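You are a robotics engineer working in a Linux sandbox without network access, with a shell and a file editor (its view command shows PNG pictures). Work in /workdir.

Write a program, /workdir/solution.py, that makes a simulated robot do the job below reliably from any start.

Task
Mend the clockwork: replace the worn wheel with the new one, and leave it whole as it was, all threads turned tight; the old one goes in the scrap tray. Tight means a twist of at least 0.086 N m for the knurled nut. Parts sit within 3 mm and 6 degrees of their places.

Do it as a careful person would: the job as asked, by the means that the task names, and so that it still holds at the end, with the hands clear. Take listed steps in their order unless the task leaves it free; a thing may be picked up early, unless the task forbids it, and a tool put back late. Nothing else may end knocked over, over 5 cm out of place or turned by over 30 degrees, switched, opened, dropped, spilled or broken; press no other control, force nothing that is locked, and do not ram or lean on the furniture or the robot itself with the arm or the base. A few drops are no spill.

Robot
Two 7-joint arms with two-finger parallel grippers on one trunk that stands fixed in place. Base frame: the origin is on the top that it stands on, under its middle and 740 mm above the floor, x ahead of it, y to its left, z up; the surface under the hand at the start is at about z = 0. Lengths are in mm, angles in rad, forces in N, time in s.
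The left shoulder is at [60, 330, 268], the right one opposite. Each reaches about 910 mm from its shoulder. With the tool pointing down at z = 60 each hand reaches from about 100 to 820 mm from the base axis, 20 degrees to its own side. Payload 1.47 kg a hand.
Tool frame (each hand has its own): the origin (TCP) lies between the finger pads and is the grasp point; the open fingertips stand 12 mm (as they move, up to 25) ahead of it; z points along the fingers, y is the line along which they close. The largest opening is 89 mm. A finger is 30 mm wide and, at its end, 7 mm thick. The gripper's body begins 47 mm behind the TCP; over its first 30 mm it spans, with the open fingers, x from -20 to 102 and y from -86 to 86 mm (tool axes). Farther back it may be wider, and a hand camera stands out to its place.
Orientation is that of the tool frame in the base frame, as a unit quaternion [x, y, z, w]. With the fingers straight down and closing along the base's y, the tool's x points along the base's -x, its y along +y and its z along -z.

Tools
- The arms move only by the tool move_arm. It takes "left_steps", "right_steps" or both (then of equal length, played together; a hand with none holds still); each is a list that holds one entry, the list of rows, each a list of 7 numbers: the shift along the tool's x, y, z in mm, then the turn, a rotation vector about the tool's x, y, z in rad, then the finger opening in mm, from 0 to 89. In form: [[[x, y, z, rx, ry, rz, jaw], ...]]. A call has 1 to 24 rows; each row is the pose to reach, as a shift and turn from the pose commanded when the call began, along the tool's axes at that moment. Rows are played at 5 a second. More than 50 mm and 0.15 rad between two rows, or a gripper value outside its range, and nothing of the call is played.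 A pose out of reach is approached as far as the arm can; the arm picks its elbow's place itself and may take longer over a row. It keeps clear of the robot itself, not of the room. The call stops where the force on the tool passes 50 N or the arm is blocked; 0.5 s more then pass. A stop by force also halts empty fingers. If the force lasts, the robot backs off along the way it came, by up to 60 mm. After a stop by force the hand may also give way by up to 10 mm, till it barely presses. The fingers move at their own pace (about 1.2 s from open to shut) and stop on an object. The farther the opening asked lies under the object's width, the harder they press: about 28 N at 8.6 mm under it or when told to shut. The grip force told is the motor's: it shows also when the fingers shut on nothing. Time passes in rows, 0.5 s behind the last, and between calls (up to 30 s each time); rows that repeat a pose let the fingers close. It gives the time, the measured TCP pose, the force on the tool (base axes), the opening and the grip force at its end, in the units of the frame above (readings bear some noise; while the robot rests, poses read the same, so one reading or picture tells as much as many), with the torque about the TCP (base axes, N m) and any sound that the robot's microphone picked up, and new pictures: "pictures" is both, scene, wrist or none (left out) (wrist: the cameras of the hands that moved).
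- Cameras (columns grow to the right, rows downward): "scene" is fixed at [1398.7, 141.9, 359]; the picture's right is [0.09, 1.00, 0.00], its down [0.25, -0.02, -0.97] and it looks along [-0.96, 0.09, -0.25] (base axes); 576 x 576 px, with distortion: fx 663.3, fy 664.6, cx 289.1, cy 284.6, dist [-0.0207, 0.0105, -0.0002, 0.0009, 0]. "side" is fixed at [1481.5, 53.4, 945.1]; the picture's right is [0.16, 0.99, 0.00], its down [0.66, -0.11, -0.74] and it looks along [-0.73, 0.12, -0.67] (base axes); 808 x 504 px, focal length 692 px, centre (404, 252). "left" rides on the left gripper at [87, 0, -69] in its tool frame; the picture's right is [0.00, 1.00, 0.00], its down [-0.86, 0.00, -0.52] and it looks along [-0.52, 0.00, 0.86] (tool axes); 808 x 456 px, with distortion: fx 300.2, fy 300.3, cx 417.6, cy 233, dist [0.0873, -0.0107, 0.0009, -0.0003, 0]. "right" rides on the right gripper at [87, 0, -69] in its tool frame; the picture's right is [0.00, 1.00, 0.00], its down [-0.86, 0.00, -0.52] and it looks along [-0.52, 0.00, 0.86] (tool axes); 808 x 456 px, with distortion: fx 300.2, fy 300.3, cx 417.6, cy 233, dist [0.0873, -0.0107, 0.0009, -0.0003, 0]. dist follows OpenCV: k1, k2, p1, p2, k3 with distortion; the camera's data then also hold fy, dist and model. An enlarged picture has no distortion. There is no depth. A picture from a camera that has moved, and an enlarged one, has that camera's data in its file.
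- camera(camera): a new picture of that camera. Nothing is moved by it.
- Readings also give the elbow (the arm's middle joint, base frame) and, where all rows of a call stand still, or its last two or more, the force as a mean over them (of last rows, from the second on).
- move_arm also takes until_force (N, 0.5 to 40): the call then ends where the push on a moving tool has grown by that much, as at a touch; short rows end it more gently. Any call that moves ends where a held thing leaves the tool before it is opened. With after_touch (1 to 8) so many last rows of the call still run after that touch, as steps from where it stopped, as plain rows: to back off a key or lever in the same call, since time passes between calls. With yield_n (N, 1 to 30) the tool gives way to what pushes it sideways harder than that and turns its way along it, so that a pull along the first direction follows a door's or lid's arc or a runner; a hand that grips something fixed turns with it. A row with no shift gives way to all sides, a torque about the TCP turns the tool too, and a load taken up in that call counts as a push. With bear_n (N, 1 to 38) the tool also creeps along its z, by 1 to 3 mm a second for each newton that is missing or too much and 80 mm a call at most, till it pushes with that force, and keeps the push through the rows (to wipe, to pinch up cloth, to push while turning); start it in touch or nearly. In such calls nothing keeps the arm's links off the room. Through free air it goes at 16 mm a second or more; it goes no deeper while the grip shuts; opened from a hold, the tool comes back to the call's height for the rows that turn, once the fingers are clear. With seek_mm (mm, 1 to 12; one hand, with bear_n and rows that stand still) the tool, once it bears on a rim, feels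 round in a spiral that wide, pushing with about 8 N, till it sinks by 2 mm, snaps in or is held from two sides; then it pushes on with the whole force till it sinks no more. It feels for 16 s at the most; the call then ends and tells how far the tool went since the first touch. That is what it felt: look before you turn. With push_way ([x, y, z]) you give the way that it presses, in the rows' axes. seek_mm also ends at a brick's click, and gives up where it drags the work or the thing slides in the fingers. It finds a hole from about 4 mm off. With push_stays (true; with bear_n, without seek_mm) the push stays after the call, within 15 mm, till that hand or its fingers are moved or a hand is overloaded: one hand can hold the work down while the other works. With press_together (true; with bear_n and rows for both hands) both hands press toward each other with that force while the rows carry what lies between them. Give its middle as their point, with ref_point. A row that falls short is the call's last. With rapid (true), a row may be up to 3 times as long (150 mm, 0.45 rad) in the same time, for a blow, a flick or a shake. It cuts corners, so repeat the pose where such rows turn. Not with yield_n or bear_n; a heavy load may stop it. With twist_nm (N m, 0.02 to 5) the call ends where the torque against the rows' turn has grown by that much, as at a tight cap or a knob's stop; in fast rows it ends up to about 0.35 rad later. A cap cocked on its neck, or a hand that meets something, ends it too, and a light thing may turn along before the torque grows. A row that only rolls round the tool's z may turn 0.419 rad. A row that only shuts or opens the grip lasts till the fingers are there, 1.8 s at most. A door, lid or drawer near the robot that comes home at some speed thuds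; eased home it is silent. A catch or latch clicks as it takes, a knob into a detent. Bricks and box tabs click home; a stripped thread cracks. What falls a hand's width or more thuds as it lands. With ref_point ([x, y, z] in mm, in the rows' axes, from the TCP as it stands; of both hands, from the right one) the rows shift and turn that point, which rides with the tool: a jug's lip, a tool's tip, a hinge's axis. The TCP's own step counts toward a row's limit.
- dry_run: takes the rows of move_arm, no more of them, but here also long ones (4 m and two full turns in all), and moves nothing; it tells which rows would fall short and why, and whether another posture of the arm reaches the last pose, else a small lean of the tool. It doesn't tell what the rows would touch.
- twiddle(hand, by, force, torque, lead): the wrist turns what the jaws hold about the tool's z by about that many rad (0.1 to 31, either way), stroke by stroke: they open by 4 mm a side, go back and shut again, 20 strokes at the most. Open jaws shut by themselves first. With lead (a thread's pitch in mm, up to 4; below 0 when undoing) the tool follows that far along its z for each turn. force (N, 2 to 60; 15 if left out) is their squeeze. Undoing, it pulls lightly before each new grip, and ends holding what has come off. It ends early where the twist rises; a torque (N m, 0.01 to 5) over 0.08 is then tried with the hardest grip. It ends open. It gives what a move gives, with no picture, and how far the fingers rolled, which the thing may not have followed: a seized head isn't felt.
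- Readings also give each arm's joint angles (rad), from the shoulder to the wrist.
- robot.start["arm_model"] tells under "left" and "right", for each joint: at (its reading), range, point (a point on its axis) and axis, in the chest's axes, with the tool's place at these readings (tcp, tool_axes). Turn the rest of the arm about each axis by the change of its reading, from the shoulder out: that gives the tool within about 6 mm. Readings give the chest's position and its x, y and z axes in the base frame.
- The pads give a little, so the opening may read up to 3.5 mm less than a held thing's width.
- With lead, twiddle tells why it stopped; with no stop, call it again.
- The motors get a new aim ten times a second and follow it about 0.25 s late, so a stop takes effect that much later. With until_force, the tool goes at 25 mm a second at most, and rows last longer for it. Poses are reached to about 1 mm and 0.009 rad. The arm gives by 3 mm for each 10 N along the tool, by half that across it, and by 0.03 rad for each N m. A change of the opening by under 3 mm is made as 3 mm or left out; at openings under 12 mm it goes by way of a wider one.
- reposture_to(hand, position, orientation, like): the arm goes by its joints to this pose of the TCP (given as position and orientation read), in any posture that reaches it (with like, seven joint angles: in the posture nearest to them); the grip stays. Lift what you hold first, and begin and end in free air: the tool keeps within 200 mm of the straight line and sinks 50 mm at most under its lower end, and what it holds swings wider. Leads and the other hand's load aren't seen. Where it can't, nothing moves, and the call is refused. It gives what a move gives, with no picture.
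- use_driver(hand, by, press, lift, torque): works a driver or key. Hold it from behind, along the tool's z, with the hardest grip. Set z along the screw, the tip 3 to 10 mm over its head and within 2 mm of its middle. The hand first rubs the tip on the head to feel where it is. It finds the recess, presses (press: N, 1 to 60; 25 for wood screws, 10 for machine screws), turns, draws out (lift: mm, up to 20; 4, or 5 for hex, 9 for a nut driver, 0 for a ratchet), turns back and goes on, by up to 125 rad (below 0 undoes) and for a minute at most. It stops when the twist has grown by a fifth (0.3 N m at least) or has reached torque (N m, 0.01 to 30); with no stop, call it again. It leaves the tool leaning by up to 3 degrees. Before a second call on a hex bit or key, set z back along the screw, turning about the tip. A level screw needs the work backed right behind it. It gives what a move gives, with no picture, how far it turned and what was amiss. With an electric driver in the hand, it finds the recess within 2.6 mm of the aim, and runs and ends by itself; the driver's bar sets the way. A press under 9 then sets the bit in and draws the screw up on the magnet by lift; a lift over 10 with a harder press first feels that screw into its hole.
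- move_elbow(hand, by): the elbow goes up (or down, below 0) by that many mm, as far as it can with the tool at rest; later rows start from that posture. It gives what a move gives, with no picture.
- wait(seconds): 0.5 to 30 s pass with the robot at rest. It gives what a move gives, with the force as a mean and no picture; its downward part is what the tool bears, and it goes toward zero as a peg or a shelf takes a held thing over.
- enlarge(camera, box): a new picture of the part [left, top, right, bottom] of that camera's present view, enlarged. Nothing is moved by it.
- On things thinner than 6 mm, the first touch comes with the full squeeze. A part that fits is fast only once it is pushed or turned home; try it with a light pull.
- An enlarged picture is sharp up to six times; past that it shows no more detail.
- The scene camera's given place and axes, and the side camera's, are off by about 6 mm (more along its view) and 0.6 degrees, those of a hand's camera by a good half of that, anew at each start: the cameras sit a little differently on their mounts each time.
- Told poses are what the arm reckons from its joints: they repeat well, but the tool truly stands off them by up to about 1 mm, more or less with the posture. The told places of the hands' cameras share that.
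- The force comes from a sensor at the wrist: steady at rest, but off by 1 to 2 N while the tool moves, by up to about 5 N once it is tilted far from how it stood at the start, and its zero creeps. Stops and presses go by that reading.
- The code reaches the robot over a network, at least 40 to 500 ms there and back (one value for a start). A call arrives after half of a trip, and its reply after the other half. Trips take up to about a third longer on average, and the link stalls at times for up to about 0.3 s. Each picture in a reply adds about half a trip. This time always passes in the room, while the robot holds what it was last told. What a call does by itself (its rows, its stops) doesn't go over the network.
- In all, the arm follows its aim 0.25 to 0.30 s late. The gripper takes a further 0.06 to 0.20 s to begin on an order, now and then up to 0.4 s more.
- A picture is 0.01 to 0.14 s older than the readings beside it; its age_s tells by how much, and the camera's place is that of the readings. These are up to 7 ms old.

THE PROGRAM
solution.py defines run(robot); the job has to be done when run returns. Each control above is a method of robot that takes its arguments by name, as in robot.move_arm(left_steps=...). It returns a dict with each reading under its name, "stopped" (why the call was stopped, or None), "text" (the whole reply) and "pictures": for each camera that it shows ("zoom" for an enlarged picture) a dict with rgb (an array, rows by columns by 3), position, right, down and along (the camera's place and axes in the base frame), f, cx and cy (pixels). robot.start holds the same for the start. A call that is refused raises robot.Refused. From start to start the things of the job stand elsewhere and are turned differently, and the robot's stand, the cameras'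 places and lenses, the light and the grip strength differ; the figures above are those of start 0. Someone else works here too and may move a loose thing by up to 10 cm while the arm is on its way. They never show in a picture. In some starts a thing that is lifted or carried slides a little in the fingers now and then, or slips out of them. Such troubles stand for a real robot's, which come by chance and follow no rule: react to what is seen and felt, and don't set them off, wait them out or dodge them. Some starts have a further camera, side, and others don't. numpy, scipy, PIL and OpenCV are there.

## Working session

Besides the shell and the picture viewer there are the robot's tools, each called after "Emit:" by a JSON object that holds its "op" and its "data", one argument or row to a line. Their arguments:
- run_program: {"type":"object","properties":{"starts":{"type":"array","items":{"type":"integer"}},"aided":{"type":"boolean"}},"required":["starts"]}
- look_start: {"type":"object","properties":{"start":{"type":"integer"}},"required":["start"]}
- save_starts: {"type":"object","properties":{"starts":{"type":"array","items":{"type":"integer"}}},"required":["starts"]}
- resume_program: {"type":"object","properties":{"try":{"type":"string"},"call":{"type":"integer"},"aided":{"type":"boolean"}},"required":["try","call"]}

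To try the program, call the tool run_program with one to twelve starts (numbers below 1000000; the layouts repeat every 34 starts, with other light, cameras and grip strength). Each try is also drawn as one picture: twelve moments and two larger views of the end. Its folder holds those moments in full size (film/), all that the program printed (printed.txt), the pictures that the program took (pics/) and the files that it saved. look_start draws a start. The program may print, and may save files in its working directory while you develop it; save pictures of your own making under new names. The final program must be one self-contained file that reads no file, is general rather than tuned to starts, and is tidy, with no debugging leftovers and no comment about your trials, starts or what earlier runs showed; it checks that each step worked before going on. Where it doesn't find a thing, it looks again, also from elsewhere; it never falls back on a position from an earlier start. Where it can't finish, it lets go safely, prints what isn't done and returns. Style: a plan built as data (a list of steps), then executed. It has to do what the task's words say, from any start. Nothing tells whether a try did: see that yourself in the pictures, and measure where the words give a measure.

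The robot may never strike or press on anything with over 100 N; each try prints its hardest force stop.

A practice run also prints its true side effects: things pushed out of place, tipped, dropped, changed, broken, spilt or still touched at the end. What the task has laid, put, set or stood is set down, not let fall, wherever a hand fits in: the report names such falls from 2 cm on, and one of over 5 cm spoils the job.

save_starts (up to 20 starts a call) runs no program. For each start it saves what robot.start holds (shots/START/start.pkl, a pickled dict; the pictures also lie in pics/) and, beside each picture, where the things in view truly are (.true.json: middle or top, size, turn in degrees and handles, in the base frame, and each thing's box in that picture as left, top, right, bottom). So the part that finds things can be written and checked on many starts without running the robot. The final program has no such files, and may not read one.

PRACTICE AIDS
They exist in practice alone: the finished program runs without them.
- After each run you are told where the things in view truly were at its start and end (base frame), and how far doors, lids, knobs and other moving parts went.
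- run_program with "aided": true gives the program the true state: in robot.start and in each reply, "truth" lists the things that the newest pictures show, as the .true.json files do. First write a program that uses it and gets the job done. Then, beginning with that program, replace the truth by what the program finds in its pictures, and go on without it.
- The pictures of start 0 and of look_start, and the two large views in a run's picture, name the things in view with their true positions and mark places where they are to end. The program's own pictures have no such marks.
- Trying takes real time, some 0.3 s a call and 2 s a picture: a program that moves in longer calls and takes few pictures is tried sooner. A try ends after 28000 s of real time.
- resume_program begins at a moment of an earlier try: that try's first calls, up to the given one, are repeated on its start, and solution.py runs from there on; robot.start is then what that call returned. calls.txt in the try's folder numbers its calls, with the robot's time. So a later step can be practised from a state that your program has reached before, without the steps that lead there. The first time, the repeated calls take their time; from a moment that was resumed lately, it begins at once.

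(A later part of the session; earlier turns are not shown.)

```bash
cd /workdir && cat src/b_hand.py && cat src/z_dev.py
```

```text
# ------------------------------------------------------------------ motion

class Trouble(Exception):
    """A step has gone wrong."""


class Dropped(Trouble):
    """The held part has left the fingers."""


class Hand:
    """One arm: its readings, the pose that it was last told, and its moves."""

    def __init__(self, robot, side):
        self.robot, self.side = robot, side
        self.read(robot.start)
        self.aim, self.aim_axes, self.jaw = self.position, self.axes, self.width
        model, chest = robot.start['arm_model'][side], np.array(robot.start['chest axes'])
        self.model_joints = np.array(model['at'])
        self.model_pivots = robot.start['chest position'] + np.array(model['point']) @ chest
        self.model_spindles = np.array(model['axis']) @ chest
        self.model_tool = (robot.start['chest position'] + np.array(model['tcp']) @ chest,
                           (np.array(model['tool_axes']) @ chest).T)
        self.shoulder = self.model_pivots[0]

    def read(self, reply):
        self.position = np.array(reply[self.side + '_position'], float)
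        self.axes = Rotation.from_quat(reply[self.side + '_orientation']).as_matrix()
        self.force = np.array(reply[self.side + '_contact_force'], float)
        self.twist = reply[self.side + '_wrist_torque'][2]
        self.width = reply[self.side + '_width']
        self.joints = reply[self.side + '_joint angles']
        return reply

    def play(self, poses, **options):
        """Go through (position, axes, opening) rows. Returns the reason of a stop, if any."""
        for first in range(0, len(poses), 24):
            rows = [[*(position - self.aim) @ self.aim_axes,
                     *Rotation.from_matrix(self.aim_axes.T @ axes).as_rotvec(), jaw]
                    for position, axes, jaw in poses[first:first + 24]]
            steps = {self.side + '_steps': [np.array(rows).tolist()]}
            stopped = self.read(self.robot.move_arm(**steps, **options))['stopped']
            position, axes, self.jaw = poses[first:first + 24][-1]
            if not stopped:
                self.aim, self.aim_axes = position, axes
                continue
            way = position - self.aim
            if "row's line" in stopped and way.any():
                self.aim = self.aim + way * ((self.position - self.aim) @ way) / (way @ way)
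            else:
                self.aim, self.aim_axes = self.position, self.axes
            if 'left the tool' in stopped:
                raise Dropped('it slipped out of the fingers')
            return stopped
        return None

    def line(self, position, axes, step, turn=0.14):
        """The rows of a straight move."""
        spin = Rotation.from_matrix(self.aim_axes.T @ axes).as_rotvec()
        count = max(int(np.ceil(max(np.linalg.norm(position - self.aim) / step, np.linalg.norm(spin) / turn))), 1)
        return [(self.aim + (position - self.aim) * share,
                 self.aim_axes @ Rotation.from_rotvec(spin * share).as_matrix(), self.jaw)
                for share in np.arange(1, count + 1) / count]

    def move(self, position, axes=None, step=30.0):
        """Move through free air."""
        rows = self.line(position, self.aim_axes if axes is None else axes, step)
        stopped = self.play(rows + rows[-1:])
        if stopped or np.linalg.norm(self.position - self.aim) > 6:
            self.aim, self.aim_axes = self.position, self.axes
            raise Trouble(f'the {self.side} hand did not get where it was sent ({stopped or "out of reach"})')
        drift = Rotation.from_matrix(self.axes @ self.aim_axes.T).as_rotvec()
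        self.aim = self.aim + 0.2 * (self.position - self.aim)
        self.aim_axes = Rotation.from_rotvec(0.2 * drift).as_matrix() @ self.aim_axes

    def nudge(self, shift, turn=0.0):
        """Shift the aim a little, and turn it about the upright."""
        self.play([(self.aim + shift, turn_about(UP, turn) @ self.aim_axes, self.jaw)])

    def feel(self, z, step, force):
        """Go straight up or down to the height z. True if something was met on the way."""
        return bool(self.play(self.line(level_with(self.aim, z), self.aim_axes, step), until_force=force))

    def set_jaw(self, opening):
        self.play([(self.aim, self.aim_axes, opening)])

    def follow_pin(self, z, rest):
        """Slide the load along its pin to the height z, giving way sideways.

        `rest` is the force as read in free air. True if the way stays barred.
        """
        stops = 0
        while abs(z - self.aim[2]) > 0.5 and stops < 3:
            push = level_with(self.force - rest, 0)
            if np.linalg.norm(push) > 1:
                self.nudge(np.clip(0.2 * push, -0.8, 0.8))
            stops += self.feel(self.aim[2] + np.clip(z - self.aim[2], -12, 12), 2.5, 7)
        return stops == 3

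    def forward(self, joints):
        """The tool's pose at these joint angles, with each joint's pivot and axis."""
        turn, shift, pivots, spindles = np.eye(3), np.zeros(3), [], []
        for pivot, spindle, angle in zip(self.model_pivots, self.model_spindles, joints - self.model_joints):
            pivots.append(turn @ pivot + shift)
            spindles.append(turn @ spindle)
            own = Rotation.from_rotvec(spindle * angle).as_matrix()
            turn, shift = turn @ own, shift + turn @ (pivot - own @ pivot)
        return turn @ self.model_tool[0] + shift, turn @ self.model_tool[1], np.array(pivots), np.array(spindles)

    def posture(self, position, axes):
        """Joint angles for a pose with the elbow straight up; None if there are none."""
        joints, free = np.array([0, 0.2, 0, 1.4, 0, 1.2, 0]), [0, 1, 3, 4, 5, 6]
        for _ in range(100):
            tcp, tool, pivots, spindles = self.forward(joints)
            error = np.r_[(position - tcp) / 300, Rotation.from_matrix(axes @ tool.T).as_rotvec()]
            if np.linalg.norm(error) < 1e-3:
                return joints
            slope = np.c_[np.cross(spindles, tcp - pivots) / 300, spindles][free].T
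            change = slope.T @ np.linalg.solve(slope @ slope.T + 1e-3 * np.eye(6), error)
            joints[free] += change * min(1, 0.3 / np.abs(change).max())
        return None

    def reposture(self, position, axes):
        """Go to a pose by the joints, ending with the elbow up, clear of what stands on the table."""
        joints = self.posture(position, axes)
        if joints is None:
            raise Trouble('the place is out of reach')
        self.read(self.robot.reposture_to(hand=self.side, position=position.tolist(), like=joints.tolist(),
                                          orientation=Rotation.from_matrix(axes).as_quat().tolist()))
        self.aim, self.aim_axes = self.position, self.axes


# ---- dev tail
import sys, io, time, pickle, os
np.set_printoptions(precision=2, suppress=True, linewidth=220, legacy='1.25')
_LOG = open('log.txt', 'w'); _S = {'t': 0, 'n': 0}
def _log(*a):
    print('%4d %6.1f' % (_S['n'], _S['t']), *a, file=_LOG); _LOG.flush()
def _wrap(cls, name, after):
    if not hasattr(cls, name): return
    f = getattr(cls, name)
    def g(self, *a, **k):
        r = f(self, *a, **k)
        try: after(self, r, *a, **k)
        except Exception as e: _log('logfail', name, repr(e))
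        return r
    setattr(cls, name, g)
def _rd(h, r, reply):
    _S['t'] = reply['clock']; h.reply = reply
    snd = [l for l in reply.get('text', '').split('\n') if any(w in l.lower() for w in ('sound', 'heard', 'thud', 'crack', 'click'))]
    if snd: _log('SOUND', snd)
_wrap(Hand, 'read', _rd)
def _st(h): return 'p %s e %s F %s Tz %s w %s' % (h.position, h.position - h.aim, h.force, h.twist, h.width)
_wrap(Hand, 'feel', lambda h, r, z, s, f: _log('  feel to %.1f' % z, r, _st(h)))
_wrap(Hand, 'nudge', lambda h, r, s, t=0: _log('  nudge', s, round(t, 2), _st(h)))
_wrap(Hand, 'set_jaw', lambda h, r, o: _log('  jaw %.0f' % o, _st(h), 'gf', h.reply['left_finger_force']))
_wrap(Hand, 'move', lambda h, r, *a, **k: (abs(h.joints[2]) > 0.7 or h.joints[1] > 0.85) and _log('  JOINTS', h.joints))
_wrap(Job, 'roll', lambda j, r, a, *b, **k: _log('  roll', r[0], 'yaw %.0f' % bearing(j.hand.axes[:, 0]), _st(j.hand), 'c', j.clock.of(r[1])))
_wrap(Job, 'track_clock', lambda j, r: _log(' clock', j.clock.origin[:2], round(j.clock.yaw, 2)))
_wrap(Job, 'sight', lambda j, r, k, near, *a: _log('  sight', None if r is None else (j.clock.of(r.top), (r.top - near) @ j.clock.axes, round(r.yaw, 1))))
_wrap(Job, 'shift_in_hand', lambda j, r: _log('  shift', j.hold.part.name, r))
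_wrap(Job, 'note_hold', lambda j, r, p, t: _log('  hold', p.name, r.top, 'tilt', np.degrees(r.up[:2])))
_wrap(Job, 'take_off', lambda j, r, p, t: _log(' PIN', p.name, p.pin.seen, p.pin.held))
_wrap(Job, 'sight_on_pin', lambda j, r, p: _log(' onpin', p.name, None if r is None else (j.clock.of(r), j.clock.of(r)[:2] - p.pin.seen)))
_wrap(Job, 'pinpoint', lambda j, r, p: _log(' pinpoint', p.name, r, p.top))
_wrap(Job, 'enter', lambda j, r, p: _log(' ENTERED', p.name, _st(j.hand)))
_wrap(Job, 'slide_home', lambda j, r, p, rest: _log(' HOME', p.name, 'off', j.clock.of(j.hand.position + j.hand.axes @ j.hold.top + 0.2 * level_with(j.hand.force - rest, 0)) - [*p.pin.held, p.kind.seat]))
_wrap(Job, 'lower', lambda j, r, spot, *a: _log(' lower', j.hold.part.name, j.clock.of(spot), _st(j.hand)))
_fr = find_rings
def find_rings(*a):
    r = _fr(*a); _log('   rings %.2f' % r[1]); return r
_rec = Job.recover
def _recover(j, t):
    _log('TROUBLE', repr(t), _st(j.hand)); return _rec(j, t)
Job.recover = _recover
_KINDS = dict(NUT=NUT, WHEEL=WHEEL, ESCAPE=ESCAPE, BRIDGE=BRIDGE)
def _save(j, tag):
    fr = lambda f: f and (f.origin, f.yaw)
    d = dict(n=_S['n'], mount=j.mount, gains=j.gains, board=fr(j.board), clock=fr(j.clock), tray=fr(j.tray),
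             parts={k: (p.pin.seen, p.pin.held, p.state, p.top, p.yaw) for k, p in j.parts.items()},
             aim=(j.hand.aim, j.hand.aim_axes, j.hand.jaw),
             first=({k: (v if k != 'rgb' else v.shape) for k, v in j.first_view[0].picture.items()}, j.first_view[1], j.first_view[2]))
    pickle.dump(d, open('state_%s.pkl' % tag, 'wb'))
def _load(robot, d):
    pic = dict(d['first'][0]); pic['rgb'] = np.zeros(pic['rgb'], np.uint8)
    robot.start.setdefault('pictures', {})['left'] = pic
    j = Job(robot); j.first_view = (View(pic), *d['first'][1:])
    j.mount, j.gains = d['mount'], d['gains']
    j.board, j.clock, j.tray = [d[k] and Frame(*d[k]) for k in ('board', 'clock', 'tray')]
    for k, v in d['parts'].items():
        p = j.parts[k]; p.pin.seen, p.pin.held, p.state, p.top, p.yaw = v
    j.hand.aim, j.hand.aim_axes, j.hand.jaw = d['aim']; _S['n'] = d['n']
    return j
_att = attempt
def attempt(job, *step):
    _log('STEP', step[0])
    r = _att(job, *step)
    if step in PLAN: _save(job, PLAN.index(step) + 1)
    return r
class _Proxy:
    def __init__(s, robot): s._r = robot
    def __getattr__(s, k):
        v = getattr(s._r, k)
        if k in ('start', 'Refused'): return v
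        def g(**kw):
            _S['n'] += 1; r = v(**kw)
            if r.get('stopped') and 'changed by as much' not in r['stopped'] and 'torque grew' not in r['stopped']: _log('STOP', r['stopped'])
            return r
        return g
_run = run
def run(robot):
    _run(_Proxy(robot))
```

```bash
cd /workdir && cat src/c_job.py
```

```text
# --------------------------------------------------------------------- job

CLEAR = 112.0  # what is carried passes above this height
ROOM = 10.5  # the fingers open by this much about a part, and are told to shut by as much under it
STROKE = 170.0  # a turn of the wrist that keeps the camera on the free side
TIGHT = 0.1  # N m, with a margin over what is asked
MISSES = [(0, 0), (0, 0), (-1.2, 0), (1.2, 0), (0, 1.2), (0, -1.2)]
SURVEY_VIEWS = [(-30, -110), (-130, -140), (50, -140)]
JEWEL_VIEWS = [(-40, -20, 250, -90), (40, -20, 250, 0), (4, 0, 160, 0),
               (4, 0, 160, -90), (4, 0, 160, -180), (4, 0, 250, -180)]


class Job:
    def __init__(self, robot):
        self.robot, self.hand = robot, Hand(robot, 'left')
        arbor = Pin((24, 0))
        self.parts = {part.name: part for part in (
            Part('near nut', NUT, Pin((-92, 0))), Part('far nut', NUT, Pin((92, 0))),
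            Part('bridge', BRIDGE, Pin((0, 0))), Part('escape wheel', ESCAPE, Pin((54, 0))),
            Part('worn wheel', WHEEL, arbor), Part('new wheel', WHEEL, arbor, 'loose'))}
        self.mount, self.gains = np.zeros(6), np.ones(3)
        self.board = self.clock = self.tray = self.ground = self.hold = None
        self.first_view = View(robot.start['pictures']['left']), self.hand.position, self.hand.axes

    # Looking

    def look(self):
        return View(self.robot.camera(camera='left')['pictures']['left'], self.mount, self.gains)

    def zoom(self, centre, half, yaw=0.0):
        """An enlarged picture of a level rectangle."""
        view, position, axes = self.first_view
        u, v = np.array([[-1, 1, 1, -1], [-1, -1, 1, 1]]) * np.reshape(half, (2, 1))
        corners = (Frame(centre, yaw).at(u, v, centre[2]) - self.hand.position) @ self.hand.axes
        pixels = view.remount(self.mount).pixels(corners @ axes.T + position)
        size = np.array(view.rgb.shape[1::-1])
        span = size * np.clip((np.ptp(pixels, axis=0) / size).max(), 1 / 6, 1)
        low = np.clip((pixels.min(0) + pixels.max(0) - span) / 2, 0, size - span)
        reply = self.robot.enlarge(camera='left', box=np.r_[low, np.minimum(low + span, size)].tolist())
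        return View(reply['pictures']['zoom'], self.mount, self.gains)

    def sight(self, kind, near, reach):
        """The top of an upright part, taken to be level with `near`; None if it isn't there."""
        yaw = bearing(self.hand.axes[:, 0])
        if kind is BRIDGE:
            view = self.zoom(near, (JEWELS[-1] + reach + 5, reach + 5), yaw)
            level = near[2] + JEWEL_TOP - kind.seat
            jewels = find_jewels(view, level_with(near, level), yaw, reach)
            if jewels is None:
                return None
            way, top = np.polyfit(jewels[1], view.on_plane(jewels[0], level), 1)
            return Sighting(level_with(top, near[2]), bearing(way), view.eye)
        view = self.zoom(near, (reach + 8, reach + 8), yaw)
        top, score = find_rings(view, near, kind.rings, reach)
        return Sighting(top, self.clock.yaw, view.eye) if score > (0.6 if kind is NUT else 0.4) else None

    def survey(self, views=SURVEY_VIEWS):
        """Look over the whole work from high up."""
        for u, v in views:
            self.travel(self.clock.at(u, v, 340), self.clock.yaw - 90)
            if self.take_in(self.look()):
                return
        raise Trouble('the board and the clockwork are not to be seen')

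    def take_in(self, view):
        board = find_board(view)
        clock = board and find_plate(view, board)
        if not clock:
            return False
        known = self.clock
        if not known or apart(clock.origin, known.origin) > 4 or abs(wrap(clock.yaw - known.yaw)) > 2:
            self.clock = clock
        self.board, self.ground = board, Ground(view, board, self.clock)
        self.tray = find_tray(view, board.origin, 280)
        return True

    def track_clock(self):
        """Measure the clockwork's place anew, since it is loose."""
        for u in (19, 10, 28):
            self.travel(self.clock.at(u, 0, max(self.clear_height(), 150)), self.clock.yaw)
            clock = fit_plate(self.look(), self.clock)
            if clock:
                self.clock = clock
                return
            self.survey()
        raise Trouble("the clockwork's plate is not to be seen")

    def sight_on_pin(self, part):
        """The top of a part that is on its pin, however high; None if it isn't there."""
        self.track_clock()
        seat = self.clock.at(*part.pin.seen, part.kind.seat)
        self.travel(seat + 55 * UP, self.clock.yaw)
        found = self.sight(part.kind, seat, 10)
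        if not found or part.pin.held is None:
            return found and found.top
        rise = (seat - found.top)[:2] @ found.slant[:2] / (found.slant[:2] @ found.slant[:2])
        top = found.top + rise * found.slant
        if apart(top, seat) > 2.5 or rise < -3:
            return None
        return top if rise > 2 else found.top

    def pinpoint(self, part):
        """Look at a loose part from two heights, for its exact place. False if it doesn't stand there."""
        kind, top, yaw, sightings = part.kind, part.top, part.yaw, []
        for height, reach in ((115, 22), (55, 8)):
            self.travel(top + height * UP, yaw)
            found = self.sight(kind, top, reach)
            if not found:
                return False
            top, yaw = found.top, found.yaw
            sightings.append(found)
        first, last = sightings
        gap, closing = (last.top - first.top)[:2], (first.slant - last.slant)[:2]
        rise = gap @ closing / (closing @ closing)
        foot = top[2] + rise - kind.height
        level = min((0.0, BOARD_TOP), key=lambda z: abs(foot - z))
        if abs(foot - level) > 4.5 or np.linalg.norm(gap - rise * closing) > 1.5:
            return False
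        part.top, part.yaw = top + (level + kind.height - top[2]) * last.slant, yaw
        return True

    def search(self, part):
        """Find a part that isn't where it was thought to be."""
        others = [other.top for other in self.parts.values()
                  if other.state in ('loose', 'scrapped') and other is not part and other.top is not None]
        for view in SURVEY_VIEWS:
            self.survey([view])
            for place in self.ground.likely_places(part.kind):
                if all(apart(place, top) > 15 for top in others):
                    part.top = place
                    part.yaw = self.clock.yaw + (part.kind is BRIDGE) * wrap(part.yaw - self.clock.yaw)
                    if self.pinpoint(part):
                        part.state = 'loose'
                        return
        raise Trouble(f'the {part.name} is not to be found')

    def shift_in_hand(self):
        """How far the held part seems to have moved since it was gripped, in the tool's frame."""
        hand, hold = self.hand, self.hold
        self.check_hold()
        top = hand.position + hand.axes @ hold.top
        found = self.sight(hold.part.kind, top, 8)
        return (found.top - top) @ hand.axes if found else np.full(3, np.inf)

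    # Moving and gripping

    def clear_height(self):
        """The least height of the TCP at which the hand and its load pass over everything."""
        return CLEAR - (self.hold.outline(pointing_down(0))[:, 2].min() if self.hold else -30)

    def travel(self, position, yaw, axes=None):
        """Go to a pose by way of a safe height."""
        hand, axes = self.hand, pointing_down(yaw) if axes is None else axes
        step = 20 if self.hold else 40
        if apart(position, hand.aim) > 6 or np.abs(axes - hand.aim_axes).max() > 0.1:
            if hand.aim[2] < self.clear_height() - 2:
                hand.move(level_with(hand.aim, self.clear_height()), step=step)
            if position[2] < self.clear_height():
                hand.move(level_with(position, self.clear_height()), axes, step)
        hand.move(position, axes, step)

    def check_hold(self):
        if abs(self.hand.width - self.hold.width) > 3:
            raise Dropped(f'the {self.hold.part.name} is not between the fingers')

    def pinch(self, part, position, yaw, width, room=ROOM):
        """Come down about a part and shut the fingers on it."""
        hand = self.hand
        hand.jaw = width + room
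        self.travel(position + 30 * UP, yaw)
        if hand.feel(position[2], 4, 4):
            raise Trouble(f'the fingers met something on their way to the {part.name}')
        hand.set_jaw(width - ROOM)
        if abs(hand.width - width) > 3:
            raise Trouble(f'the fingers missed the {part.name}')

    def note_hold(self, part, top):
        """See how an upright part sits between the fingers."""
        hand = self.hand
        found = self.sight(part.kind, top, 8)
        if not found:
            raise Trouble(f'the {part.name} sits badly between the fingers')
        return Hold(part, (found.top - hand.position) @ hand.axes, UP @ hand.axes, hand.width)

    def grip(self, part, top, yaw):
        self.pinch(part, top + part.kind.depth * UP, yaw, part.kind.width)
        return self.note_hold(part, top)

    def carry(self, hold):
        self.hold, hold.part.state = hold, 'held'

    def release(self, state=None):
        """Open the fingers and draw them back."""
        hand = self.hand
        if hand.jaw < hand.width - 2:
            hand.set_jaw(hand.width + ROOM)
        if self.hold:
            self.hold.part.state, self.hold = state, None
        hand.move(hand.aim - 35 * hand.aim_axes[:, 2], step=12)

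    def take(self, part):
        """Get a part into the hand, from wherever it is."""
        self.hand.jaw = part.kind.width + ROOM
        if part.state in ('seated', 'dropped'):
            top = self.sight_on_pin(part)
            if top is not None:
                part.state = 'seated'
                return self.take_off(part, top)
            if part.pin.held is None:
                raise Trouble(f'the {part.name} is not to be seen in the clockwork')
            part.state = 'dropped'
        if part.state == 'dropped' or not self.pinpoint(part):
            self.search(part)
        self.carry(self.grip(part, part.top, part.yaw))
        self.hand.move(self.hand.aim + 15 * UP, step=5)

    def take_off(self, part, top):
        """Draw or unscrew a part off its pin. The first time, this teaches where the pin is."""
        hand, kind = self.hand, part.kind
        rest = hand.force
        hold = self.grip(part, top, self.clock.yaw)
        if part.pin.held is None:
            part.pin.seen = self.clock.of(top)[:2]
            part.pin.held = self.clock.of(hand.position + hand.axes @ hold.top)[:2]
        if kind is NUT:
            self.unscrew(part)
            return self.carry(self.note_hold(part, hand.position - kind.depth * UP))
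        self.carry(hold)
        if hand.follow_pin(kind.entry + 4 + kind.height + kind.depth, rest):
            hand.follow_pin(kind.seat + kind.depth, rest)
            self.release('seated')
            raise Trouble(f'the {part.name} is stuck on its pin')

    def lower(self, spot, axes):
        """Lower the held part till it rests on this spot."""
        hand, hold = self.hand, self.hold
        outline = hold.outline(axes)
        goal = spot - level_with(outline.mean(0), outline[:, 2].min())
        self.travel(goal + 55 * UP, None, axes)
        self.check_hold()
        if not hand.feel(goal[2] + 12, 4, 3):
            hand.feel(goal[2] - 5, 1.2, 3)
        early = hand.position[2] - goal[2]
        if early > 12 or early > 3 and np.linalg.norm(self.shift_in_hand()) < early / 2:
            hand.move(goal + 55 * UP, step=10)
            raise Trouble(f'something is in the way of the {hold.part.name}')
        hold.part.top = level_with(hand.position + axes @ hold.top, spot[2] + hold.part.kind.height)
        hold.part.yaw = bearing(axes[:, 0])

    def park(self):
        """Stand the held part on a free spot."""
        part = self.hold.part
        spot = self.ground.free_spot(part.kind, self.clock.at(*part.pin.seen, 0), self.hand.shoulder)
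        if spot is None:
            raise Trouble(f'there is no room for the {part.name}')
        self.lower(level_with(spot[0], self.ground.level(spot[0])), pointing_down(spot[1]))
        self.release('loose')

    def enter(self, part):
        """Set the held part over the tip of its pin, feeling round for it if need be."""
        hand, hold, kind = self.hand, self.hold, part.kind
        tip = kind.entry + kind.height + kind.depth
        for attempt, miss in enumerate(MISSES):
            pin = self.clock.at(*(part.pin.held + miss), 0)
            axes = pointing_down(self.clock.yaw)
            self.travel(level_with(pin, tip + 12), None, axes)
            shift = self.shift_in_hand()
            if np.linalg.norm(shift) > (2.5 if attempt else 1.2):
                raise Trouble(f'the {part.name} has slid between the fingers')
            foot = hold.top + shift - kind.height * hold.up
            for _ in range(2):
                error = level_with(pin - hand.position - hand.axes @ foot, 0)
                hand.nudge(error - 4 * UP, wrap(self.clock.yaw - bearing(hand.axes[:, 0])) / 2)
            rest = hand.force
            met = hand.feel(tip - 7, 0.7 if kind is NUT else 1.2, 3)
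            depth = kind.entry - (hand.position + hand.axes @ foot)[2]
            if (1.2 < depth < 4) if kind is NUT else (not met or depth > 4):
                return rest
            hand.move(level_with(hand.aim, tip + 12), step=5)
        raise Trouble(f'the {part.name} does not go over its pin')

    def slide_home(self, part, rest):
        hand, kind = self.hand, part.kind
        home = kind.seat - (hand.axes @ self.hold.top)[2]
        if not hand.follow_pin(home + 4, rest):
            hand.feel(home - 3, 1, 5)
        high = hand.position[2] - home
        if high > 2 and high - np.linalg.norm(self.shift_in_hand()) > 2:
            hand.follow_pin(kind.entry + 4 + kind.height + kind.depth, rest)
            raise Trouble(f'the {part.name} does not go down to its seat')

    # Threads

    def regrip(self, part, centre, yaw):
        """Let go of a nut, roll the wrist to this yaw and grip it again."""
        hand = self.hand
        wide, axes = part.kind.width + ROOM, pointing_down(yaw)
        rows = [(hand.aim, hand.aim_axes, wide), (centre, hand.aim_axes, wide)]
        rows += [(centre, rolled, wide) for _, rolled, _ in hand.line(centre, axes, 40, 0.38)]
        hand.play(rows + [(centre, axes, part.kind.width - ROOM)])
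        if abs(hand.width - part.kind.width) > 3:
            raise Trouble(f'the {part.name} is not between the fingers')

    def roll(self, angle, rise, **options):
        """Turn the gripped nut. Returns whether the turn was stopped, and a better guess of its axis."""
        hand = self.hand
        centre = hand.aim + rise * UP
        stopped = hand.play(hand.line(centre, turn_about(UP, angle) @ hand.aim_axes, 40, 0.38), **options)
        return bool(stopped), centre + np.clip(0.08 * level_with(hand.force, 0), -0.4, 0.4)

    def unscrew(self, part):
        hand, lead = self.hand, PITCH * STROKE / 360
        centre = hand.aim
        for _ in range(24):
            self.regrip(part, centre, self.clock.yaw - STROKE)
            _, centre = self.roll(STROKE, lead)
            if centre[2] > NUT.seat + NUT.depth + 3.2:
                if not hand.feel(centre[2] + 6, 1, 2):
                    return
                hand.play([(centre, hand.aim_axes, hand.jaw)])
        raise Trouble(f'the {part.name} does not come off')

    def screw_down(self, part):
        """Turn a nut that sits on its stud till it is tight."""
        hand, lead = self.hand, PITCH * STROKE / 360
        centre, lowest = hand.aim, NUT.seat + NUT.depth - 1
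        part.state, self.hold = 'seated', None
        for _ in range(24):
            met, centre = self.roll(-STROKE, -lead if centre[2] > lowest else 0, twist_nm=TIGHT)
            self.regrip(part, centre, self.clock.yaw)
            if met and centre[2] < lowest + 2.5:
                break
        # A stop by twist rocks the wrist back, so the last stroke runs on till the pads slip.
        for _ in range(6):
            _, centre = self.roll(-STROKE, 0)
            twist = hand.twist
            hand.set_jaw(NUT.width + ROOM)
            if twist - hand.twist >= TIGHT:
                return
            self.regrip(part, centre, self.clock.yaw)
        raise Trouble(f'the {part.name} does not get tight')

    # The steps of the plan

    def get_ready(self):
        """Swing the right arm aside, and find the work with the left hand's camera."""
        hand, other = self.hand, Hand(self.robot, 'right')
        arm = other.aim - other.shoulder
        swing = min(-15 - bearing(arm), 0)
        turns = [turn_about(UP, angle) for angle in np.linspace(0, swing, int(-swing / 3) + 2)[1:]]
        other.play([(other.shoulder + turn @ arm, turn @ other.aim_axes, other.jaw) for turn in turns])
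        hand.move(level_with(hand.aim, max(hand.aim[2], 350)))
        green = np.vstack([green_points(View(picture)) for picture in self.robot.start['pictures'].values()])
        guesses = [np.median(green, axis=0)] if len(green) > 1000 else []
        for guess in guesses + [(x, y) for y in (150, -50, 300) for x in (450, 620)]:
            position = level_with(guess, 340)
            while hand.posture(position, pointing_down(-45)) is None:
                position += 0.05 * level_with(hand.shoulder - position, 0)
            hand.reposture(position, pointing_down(-45))
            view = self.look()
            if find_board(view):
                self.gains = self.gains * board_gains(view)
                if self.take_in(View(view.picture, self.mount, self.gains)):
                    return
        raise Trouble('the clockwork is not to be found')

    def calibrate(self):
        """Learn how the camera truly sits on the hand."""
        sightings = []
        for u, v, z, turn in JEWEL_VIEWS:
            self.travel(self.clock.at(u, v, z), self.clock.yaw + turn)
            middle = self.clock.at(0, 0, JEWEL_TOP)
            view = self.zoom(middle, (JEWELS[-1] + 20, 20), self.clock.yaw)
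            jewels = find_jewels(view, middle, self.clock.yaw, 25)
            if jewels:
                sightings.append((view, *jewels))
        fit = len(sightings) >= 5 and fit_mount(sightings, self.clock)
        if not fit:
            self.survey()
            raise Trouble("the bridge's jewels are not seen well enough")
        self.mount, self.clock = fit

    def find_spare(self, name):
        self.search(self.parts[name])

    def set_aside(self, name):
        part = self.parts[name]
        if part.state != 'loose':
            self.survey()
            self.take(part)
            self.park()

    def scrap(self, name):
        part, hand = self.parts[name], self.hand
        self.survey()
        if not self.tray:
            raise Trouble('the scrap tray is not to be found')
        middle = self.tray.origin
        self.take(part)
        inward = level_with(hand.shoulder - middle, 0) / apart(hand.shoulder, middle)
        spot = level_with(middle + 10 * inward, self.ground.level(middle) + TRAY_FLOOR)
        for lean in (0, 10, 15, 20, 25, 30):
            axes = turn_about(np.cross(UP, inward), lean) @ pointing_down(self.clock.yaw - 45)
            joints = hand.posture(spot + 20 * UP - 35 * axes[:, 2], axes)
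            if joints is not None and joints[1] < 0.85:
                break
        self.travel(level_with(spot - 35 * axes[:, 2], self.clear_height()), None, axes)
        tray = find_tray(self.look(), middle, 60)
        if not tray or apart(tray.origin, middle) > 15:
            raise Trouble('the scrap tray has moved')
        self.lower(spot, axes)
        self.release('scrapped')

    def put_on(self, name):
        """Set a part over its pin and down on its seat; screw it tight if it is a nut."""
        part = self.parts[name]
        self.take(part)
        self.track_clock()
        rest = self.enter(part)
        if part.kind is NUT:
            self.screw_down(part)
        else:
            self.slide_home(part, rest)
        self.release('seated')
        top = self.sight_on_pin(part)
        if top is None or top[2] > part.kind.seat:
            raise Trouble(f'the {name} is not down on its seat')

    def withdraw(self):
        self.travel(self.clock.at(-30, -110, 300), self.clock.yaw - 90)

    def recover(self, trouble):
        """Free the hand after a step has gone wrong."""
        if self.hold and not isinstance(trouble, Dropped):
            self.check_hold()
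            self.survey()
            self.park()
        else:
            self.release('dropped')


PLAN = [
    ('find the clockwork', Job.get_ready),
    ('calibrate the hand camera', Job.calibrate),
    ('find the new wheel', Job.find_spare, 'new wheel'),
    ('unscrew the near nut', Job.set_aside, 'near nut'),
    ('unscrew the far nut', Job.set_aside, 'far nut'),
    ('lift off the bridge', Job.set_aside, 'bridge'),
    ('lift off the escape wheel', Job.set_aside, 'escape wheel'),
    ('put the worn wheel in the scrap tray', Job.scrap, 'worn wheel'),
    ('fit the new wheel', Job.put_on, 'new wheel'),
    ('refit the escape wheel', Job.put_on, 'escape wheel'),
    ('refit the bridge', Job.put_on, 'bridge'),
    ('screw the far nut tight', Job.put_on, 'far nut'),
    ('screw the near nut tight', Job.put_on, 'near nut'),
    ('take the hand clear', Job.withdraw),
]
TRIES = 5


def attempt(job, task, action, *arguments):
    """Do a step, freeing the hand and beginning anew after each trouble. True if it got done."""
    trouble = None
    for _ in range(TRIES):
        try:
            if trouble:
                job.recover(trouble)
            action(job, *arguments)
            return True
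        except (Trouble, job.robot.Refused) as caught:
            print(f'{task}: {caught}')
            trouble = caught
    return False


def run(robot):
    job = Job(robot)
    for index, step in enumerate(PLAN):
        if not attempt(job, *step):
            print('Not done:', '; '.join(task for task, *_ in PLAN[index:]))
            if job.clock:
                attempt(job, 'let go', Job.recover, None)
                attempt(job, *PLAN[-1])
            return
    print('The clockwork is mended.')
```

```bash
cd /workdir && cat x/common.py x/rest.py x/t9.py x/e1.py lg.sh x/stats.py mont.py; ls runs | tail -30; ls x
```

```text
import json, pickle, glob, os, time, numpy as np, cv2
from PIL import Image
exec(open('/workdir/src/a_sight.py').read(), globals())
np.set_printoptions(precision=2, suppress=True, linewidth=200, legacy='1.25')
def pic(path):
    d = json.load(open(path[:-4] + '.json')); d = {k: (np.array(v) if isinstance(v, list) else v) for k, v in d.items()}
    d['rgb'] = np.array(Image.open(path).convert('RGB')); return d
def state(run):
    fs = sorted(glob.glob(run + '/state_*.pkl'), key=lambda f: int(f.split('_')[-1][:-4]))
    return pickle.load(open(fs[-1], 'rb')) if fs else None
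def view(path, st=None):
    run = os.path.dirname(os.path.dirname(path)); st = st or state(run)
    if st: return View(pic(path), st['mount'], st['gains'])
    return View(pic(path), np.zeros(6), board_gains(View(pic(sorted(glob.glob(run + '/pics/*_left.png'))[1]))))
from scipy.optimize import minimize

@dataclass
class Rest:
    """How a part rests: the middle of its widest section, and the way that its top faces."""
    waist: np.ndarray
    heading: float
    rise: float  # 90 when it stands upright

    @property
    def up(self):
        return turn_about(UP, self.heading) @ turn_about((0, -1, 0), self.rise)[:, 0]

    def top(self, kind):
        return self.waist + kind.waist * self.up


class Silhouette:
    """Fits a round part's outline to its colours in a picture."""
    SHRINK = 4

    def __init__(self, view, kind):
        self.view, self.kind = view, kind
        colours = Colours(cv2.resize(view.rgb, None, fx=1 / self.SHRINK, fy=1 / self.SHRINK, interpolation=cv2.INTER_AREA))
        bare = colours.green | colours.wood | colours.crimson
        brass = 1.0 * colours.brass - bare - 0.3 * colours.grey
        steel = 1.0 * colours.grey - 0.3 * bare - 0.5 * colours.brass
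        own = colours.grey if kind is NUT else colours.brass
        self.evidence = np.dstack([brass, steel, -1.0 * own]).astype(np.float32)

    def draw(self, rest):
        """Where brass and steel should show, and the fringe where the part's colour should not."""
        kind, top = self.kind, rest.top(self.kind)
        sections = kind.outline(top, rest.up)
        layers = np.zeros(self.evidence.shape, np.uint8)

        def paint(points, colour, layers=layers):
            pixels = (self.view.pixels(points.reshape(-1, 3)) + 0.5) / self.SHRINK - 0.5
            cv2.fillConvexPoly(layers, cv2.convexHull((16 * pixels).astype(np.int32)), colour, cv2.LINE_AA, 4)

        middles = sections.mean(2, keepdims=True)
        spokes = (sections - middles) / np.linalg.norm(sections - middles, axis=-1, keepdims=True)
        for section, spoke in zip(sections, spokes):
            paint(section + 4 * spoke, (0, 0, 255))
        order = np.arange(len(sections))[::1 if (self.view.eye - top) @ rest.up < 0 else -1]
        for index in order:
            colour = (0, 255, 0) if index == len(sections) - 1 else (255, 0, 0)
            if index == 1:
                behind = layers * np.uint8([1, 1, 0])
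                paint(sections[1], colour)
                hole = np.zeros(layers.shape[:2], np.uint8)
                paint((sections[1] - RIM * spokes[1]).mean(0), 255, hole)
                layers[hole > 127] = behind[hole > 127]
            else:
                paint(sections[index], colour)
        return layers.astype(np.float32) / 255

RIM = 5.3
def fit_rest(view, kind, near, level):
    s = Silhouette(view, kind)
    def lying(heading, rise, at=near):
        rest = Rest(at, heading, rise)
        rest.waist = at - (kind.outline(rest.top(kind), rest.up)[..., 2].min() - level) * UP
        return rest
    guesses = []
    for rise, count in ((90, 1), (-90, 1), (25, 12), (-50, 12)) if kind is not NUT else ((90, 1), (0, 12)):
        for heading in np.arange(count) * 30.0:
            rest = lying(heading, rise)
            layers = s.draw(rest)
            x, y, w, h = cv2.boundingRect((layers.sum(-1) > 0).astype(np.uint8))
            pad = 30
            match = cv2.matchTemplate(np.pad(s.evidence, ((pad, pad), (pad, pad), (0, 0))), layers[y:y + h, x:x + w], cv2.TM_CCORR)
            _, score, _, corner = cv2.minMaxLoc(match)
            pixel = view.pixels(rest.waist) + s.SHRINK * (np.array(corner) - pad - (x, y))
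            guesses.append((score, np.r_[view.on_plane(pixel, rest.waist[2])[0], heading, rise]))
    guesses.sort(key=lambda g: -g[0])
    fits = []
    for _, x in guesses[:4]:
        f = lambda x: -(s.draw(Rest(x[:3], x[3], x[4])) * s.evidence).sum()
        r = minimize(f, x, method='Nelder-Mead', options=dict(initial_simplex=x + np.vstack([np.zeros(5), np.diag([2, 2, 3, 12, 10])]), xatol=0.2, fatol=1, maxfev=250))
        fits.append((r.fun, r.x, r.nfev))
    return s, sorted(fits, key=lambda f: f[0])
exec(open('/workdir/x/common.py').read()); exec(open('/workdir/x/rest.py').read())
P = [('runs/018_start109/pics/224_zoom.png', (475,127)), ('runs/018_start109/pics/233_zoom.png', (465,101)), ('runs/020_start200/pics/033_zoom.png', (534,89)), ('runs/020_start206/pics/034_zoom.png', (442,154)), ('runs/018_start109/pics/213_zoom.png', (458,103)), ('runs/020_start200/pics/024_zoom.png', (494,115))]
out = []
for p, near in P:
    v = view(p); t = time.process_time()
    s, fits = fit_rest(v, WHEEL, np.array([*near, 30.]), 12)
    print(p, 'cpu %.2f' % (time.process_time() - t))
    for f, x, n in fits[:4]:
        r = Rest(x[:3], x[3], x[4]); L = s.draw(r)
        print('   %.0f' % f, x, n, 'low %.1f' % WHEEL.outline(r.top(WHEEL), r.up)[..., 2].min(), 'q %.2f' % (-f / L[..., :2].sum()))
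    x = fits[0][1]; L = s.draw(Rest(x[:3], x[3], x[4]))
    rgb = cv2.resize(v.rgb, None, fx=.5, fy=.5, interpolation=cv2.INTER_AREA)
    L = cv2.resize(L, rgb.shape[1::-1])
    out.append(np.hstack([rgb, 0.6 * rgb + 110 * L]))
Image.fromarray(np.clip(np.vstack([np.hstack(out[i:i+2]) for i in range(0, len(out), 2)]), 0, 255).astype(np.uint8)).save('/tmp/m1.png')

np.set_printoptions(precision=2, suppress=True, linewidth=220)
def run(robot):
    h = Hand(robot, 'left'); h.jaw = 2.3
    last = {}
    rd = h.read
    def read(r):
        last['r'] = r; return rd(r)
    h.read = read
    def show(tag):
        r = last['r']
        print(tag, 'p', h.position, 'e', h.position - h.aim, 'tilt', np.degrees(h.axes[:2, 2]), 'F', h.force, 'T', r['left_wrist_torque'], (r['stopped'] or '')[:40])
    h.read(robot.wait(seconds=0.5)); show('start')
    robot.enlarge(camera='left', box=[283, 230, 553, 382])
    h.move(np.array([586.4, 296.2, 146.0]), pointing_down(44.75), 5); show('hover')
    for z in np.arange(141, 92, -5.0):
        met = h.feel(z, 1.5, 6); show('down %d %s' % (z, met))
        if met: break
    robot.enlarge(camera='left', box=[283, 230, 553, 382])
    h.feel(146, 3, 8); show('out')
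    h.move(np.array([586.4, 296.2, 146.0]), pointing_down(44.75), 5); show('hover')
    for z in (132, 118, 104, 94):
        st = h.play(h.line(level_with(h.aim, z), h.aim_axes, 2), until_force=8, yield_n=1); show('yield %d' % z)
        print(last['r']['text'][:300] if z == 132 else '')
        h.aim, h.aim_axes = h.position, h.axes
    robot.enlarge(camera='left', box=[283, 230, 553, 382])
#!/bin/bash
# lg.sh runprefix [pattern]
for d in runs/$1*; do echo "== $d $(tail -1 $d/calls.txt)"; grep -E "${2:-TROUBLE|STOP|SOUND|JOINTS|False \[|inhand}" $d/log.txt | sed 's/array//g; s/np.float64//g; s/  */ /g' | cut -c1-${3:-170}; done
import re, sys, glob, collections, numpy as np
S = collections.defaultdict(list)
for d in sorted(sum([glob.glob('runs/%s*' % p) for p in sys.argv[1:]], [])):
    L = open(d + '/log.txt').read().replace('array', '').split('\n')
    for i, l in enumerate(L):
        if ' rings ' in l:
            sc = float(l.split()[-1])
            for m in L[i + 1:i + 6]:
                w = m.split()
                if len(w) > 4 and w[2] in ('onpin', 'hold', 'shift', 'pinpoint'):
                    S['ring', w[2], w[4] if w[4] == 'nut' else w[3]].append(sc); break
        w = l.split()
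        if len(w) > 4 and w[2] == 'shift' and 'inf' not in l:
            v = [float(x) for x in re.findall(r'-?\d+\.\d*', l.split('[')[1])]
            S['shiftx', w[4] if w[4] == 'nut' else w[3]].append(v[0]); S['shifty', w[4] if w[4] == 'nut' else w[3]].append(v[1])
        if len(w) > 4 and w[2] == 'ENTERED':
            n = 0
            for m in L[:i][::-1]:
                if ' clock ' in m: break
                n += ' shift ' in m
            S['tries', w[4] if w[4] == 'nut' else w[3]].append(n)
            if w[4] == 'nut': S['nut z',].append(float(re.findall(r'-?\d+\.\d*', l.split('[')[1])[2]))
        if len(w) > 4 and w[2] == 'jaw' and ' roll False' in L[i - 1]:
            tz = lambda s: float(re.search(r'Tz (\S+)', s)[1])
            S['twist',].append(round(tz(L[i - 1]) - tz(l), 2))
for k in sorted(S):
    v = np.array(S[k])
    print(k, len(v), 'min %.2f med %.2f max %.2f sd %.2f' % (v.min(), np.median(v), v.max(), v.std()), v.tolist() if k[0] in ('tries', 'twist', 'nut z') else np.sort(v)[:4])
import sys,cv2,numpy as np
def mont(files,out,cols=3,scale=1.0,labels=None):
    ims=[cv2.imread(f) if isinstance(f,str) else f for f in files]
    ims=[cv2.resize(i,None,fx=scale,fy=scale,interpolation=cv2.INTER_AREA if scale<1 else cv2.INTER_CUBIC) for i in ims]
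    h=max(i.shape[0] for i in ims); w=max(i.shape[1] for i in ims)
    rows=(len(ims)+cols-1)//cols
    M=np.zeros((rows*h,cols*w,3),np.uint8)
    for k,i in enumerate(ims):
        i=i.copy()
        lab=labels[k] if labels else (files[k][-28:] if isinstance(files[k],str) else str(k))
        cv2.putText(i,lab,(3,14),0,0.5,(0,0,0),3);cv2.putText(i,lab,(3,14),0,0.5,(0,255,255),1)
        M[k//cols*h:k//cols*h+i.shape[0],k%cols*w:k%cols*w+i.shape[1]]=i
    cv2.imwrite(out,M)
if __name__=='__main__':
    mont(sys.argv[4:],sys.argv[1],int(sys.argv[2]),float(sys.argv[3]))
012_start4
013_start4
014_start4
015_start0
015_start1
015_start13
015_start14
015_start19
015_start2
015_start22
015_start25
015_start32
015_start46
015_start5
015_start7
016_start1
017_start1
018_start100
018_start102
018_start109
018_start115
019_start115
020_start200
020_start201
020_start202
020_start203
020_start204
020_start205
020_start206
020_start207
common.py
e1.py
rest.py
stats.py
t9.py
```

```bash
cd /workdir && ls runs/020_start200 | head -30; head -60 runs/020_start200/log.txt; head -30 runs/020_start200/calls.txt; cat runs/020_start200/printed.txt | head -20
```

```text
calls.txt
film
film.png
log.txt
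pics
printed.txt
solution.py
state_1.pkl
state_14.pkl
state_2.pkl
state_3.pkl
   0    0.0 STEP find the clockwork
   4    7.6 STEP calibrate the hand camera
  16   22.9 STEP find the new wheel
  20   30.1    rings 0.73
  20   30.1   sight (array([-167.86,  -16.22,   53.  ]), array([ 1.67, -3.1 ,  0.  ]), 45.0)
  22   31.4    rings 0.15
  22   31.4   sight None
  22   31.4  pinpoint new wheel False [494.22 115.39  53.  ]
  27   39.7    rings 0.32
  27   39.7   sight None
  27   39.7  pinpoint new wheel False [533.96  88.71  53.  ]
  28   42.7 TROUBLE Trouble('the left hand did not get where it was sent (out of reach)') p [698.2 162.9 305.1] e [0. 0. 0.] F [ 0.2  0.1 -0.2] Tz 0.0 w 88.8
  29   43.5 TROUBLE Trouble('the left hand did not get where it was sent (out of reach)') p [697.1 162.9 308.1] e [0. 0. 0.] F [ 0.  -0.2  0.5] Tz 0.0 w 88.8
  30   44.3 TROUBLE Trouble('the left hand did not get where it was sent (out of reach)') p [696.5 163.5 310. ] e [0. 0. 0.] F [ 0.  -0.2 -0.2] Tz 0.0 w 88.8
  31   45.1 TROUBLE Trouble('the left hand did not get where it was sent (out of reach)') p [695.1 163.9 312.7] e [0. 0. 0.] F [ 0.  -0.2 -0.2] Tz 0.0 w 88.8
  32   45.9 STEP let go
  32   45.9 TROUBLE None p [693.4 163.5 315. ] e [0. 0. 0.] F [ 0.1 -0.3  0. ] Tz 0.0 w 88.8
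  33   46.7 TROUBLE Trouble('the left hand did not get where it was sent (out of reach)') p [693.2 164.9 317.7] e [0. 0. 0.] F [ 0.  -0.2  0. ] Tz 0.0 w 88.8
  34   47.5 TROUBLE Trouble('the left hand did not get where it was sent (out of reach)') p [691.7 164.2 319.5] e [0. 0. 0.] F [-0.1  0.  -0.1] Tz 0.0 w 88.8
  35   48.4 TROUBLE Trouble('the left hand did not get where it was sent (out of reach)') p [691.  164.8 322.2] e [0. 0. 0.] F [-0.1 -0.1  0. ] Tz 0.0 w 88.8
  36   49.1 TROUBLE Trouble('the left hand did not get where it was sent (out of reach)') p [689.6 164.7 324. ] e [0. 0. 0.] F [ 0.  -0.1 -0.3] Tz 0.0 w 88.8
  37   50.0 STEP take the hand clear
1 1.6 s move_arm
2 3.0 s move_arm
3 7.6 s reposture_to
4 7.7 s camera
5 9.8 s move_arm
6 9.9 s enlarge
7 13.2 s move_arm
8 13.2 s enlarge
9 14.7 s move_arm
10 14.7 s enlarge
11 18.0 s move_arm
12 18.1 s enlarge
13 21.3 s move_arm
14 21.4 s enlarge
15 22.9 s move_arm
16 22.9 s enlarge
17 26.2 s move_arm
18 26.4 s camera
19 30.1 s move_arm
20 30.2 s enlarge
21 31.4 s move_arm
22 31.5 s enlarge
23 32.7 s move_arm
24 35.9 s move_arm
25 36.0 s camera
26 39.7 s move_arm
27 39.8 s enlarge
28 42.7 s move_arm
29 43.5 s move_arm
30 44.3 s move_arm
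find the new wheel: the left hand did not get where it was sent (out of reach)
find the new wheel: the left hand did not get where it was sent (out of reach)
find the new wheel: the left hand did not get where it was sent (out of reach)
find the new wheel: the left hand did not get where it was sent (out of reach)
find the new wheel: the left hand did not get where it was sent (out of reach)
Not done: find the new wheel; unscrew the near nut; unscrew the far nut; lift off the bridge; lift off the escape wheel; put the worn wheel in the scrap tray; fit the new wheel; refit the escape wheel; refit the bridge; screw the far nut tight; screw the near nut tight; take the hand clear
let go: the left hand did not get where it was sent (out of reach)
let go: the left hand did not get where it was sent (out of reach)
let go: the left hand did not get where it was sent (out of reach)
let go: the left hand did not get where it was sent (out of reach)
let go: the left hand did not get where it was sent (out of reach)
```

```bash
cd /workdir && ls runs/020_start200/pics runs/020_start200/film; python3 mont.py /tmp/m1.png 2 1.0 runs/020_start200/pics/0{21,24,26,32,33}_*.png 2>&1 | tail -1; ls runs/020_start206/pics | head -30
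```

```text
runs/020_start200/film:
00_0s.png
01_8s.png
02_13s.png
03_13s.png
04_21s.png
05_26s.png
06_31s.png
07_40s.png
08_45s.png
09_45s.png
10_52s.png
11_52s.png

runs/020_start200/pics:
000_left.json
000_left.png
000_right.json
000_right.png
000_scene.json
000_scene.png
000_side.json
000_side.png
005_left.json
005_left.png
007_zoom.json
007_zoom.png
010_zoom.json
010_zoom.png
012_zoom.json
012_zoom.png
014_zoom.json
014_zoom.png
017_zoom.json
017_zoom.png
019_zoom.json
019_zoom.png
021_left.json
021_left.png
024_zoom.json
024_zoom.png
027_zoom.json
027_zoom.png
030_left.json
030_left.png
033_zoom.json
033_zoom.png

000_left.json
000_left.png
000_right.json
000_right.png
000_scene.json
000_scene.png
000_side.json
000_side.png
005_left.json
005_left.png
008_zoom.json
008_zoom.png
010_zoom.json
010_zoom.png
013_zoom.json
013_zoom.png
015_zoom.json
015_zoom.png
018_zoom.json
018_zoom.png
020_zoom.json
020_zoom.png
023_left.json
023_left.png
025_zoom.json
025_zoom.png
028_zoom.json
028_zoom.png
031_left.json
031_left.png
```

```bash
cd /workdir && python3 mont.py /tmp/m1.png 2 0.9 runs/020_start200/pics/0{21_left,24_zoom,27_zoom,30_left,33_zoom}.png runs/020_start200/film/11_52s.png
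```

```text
(no output)
```

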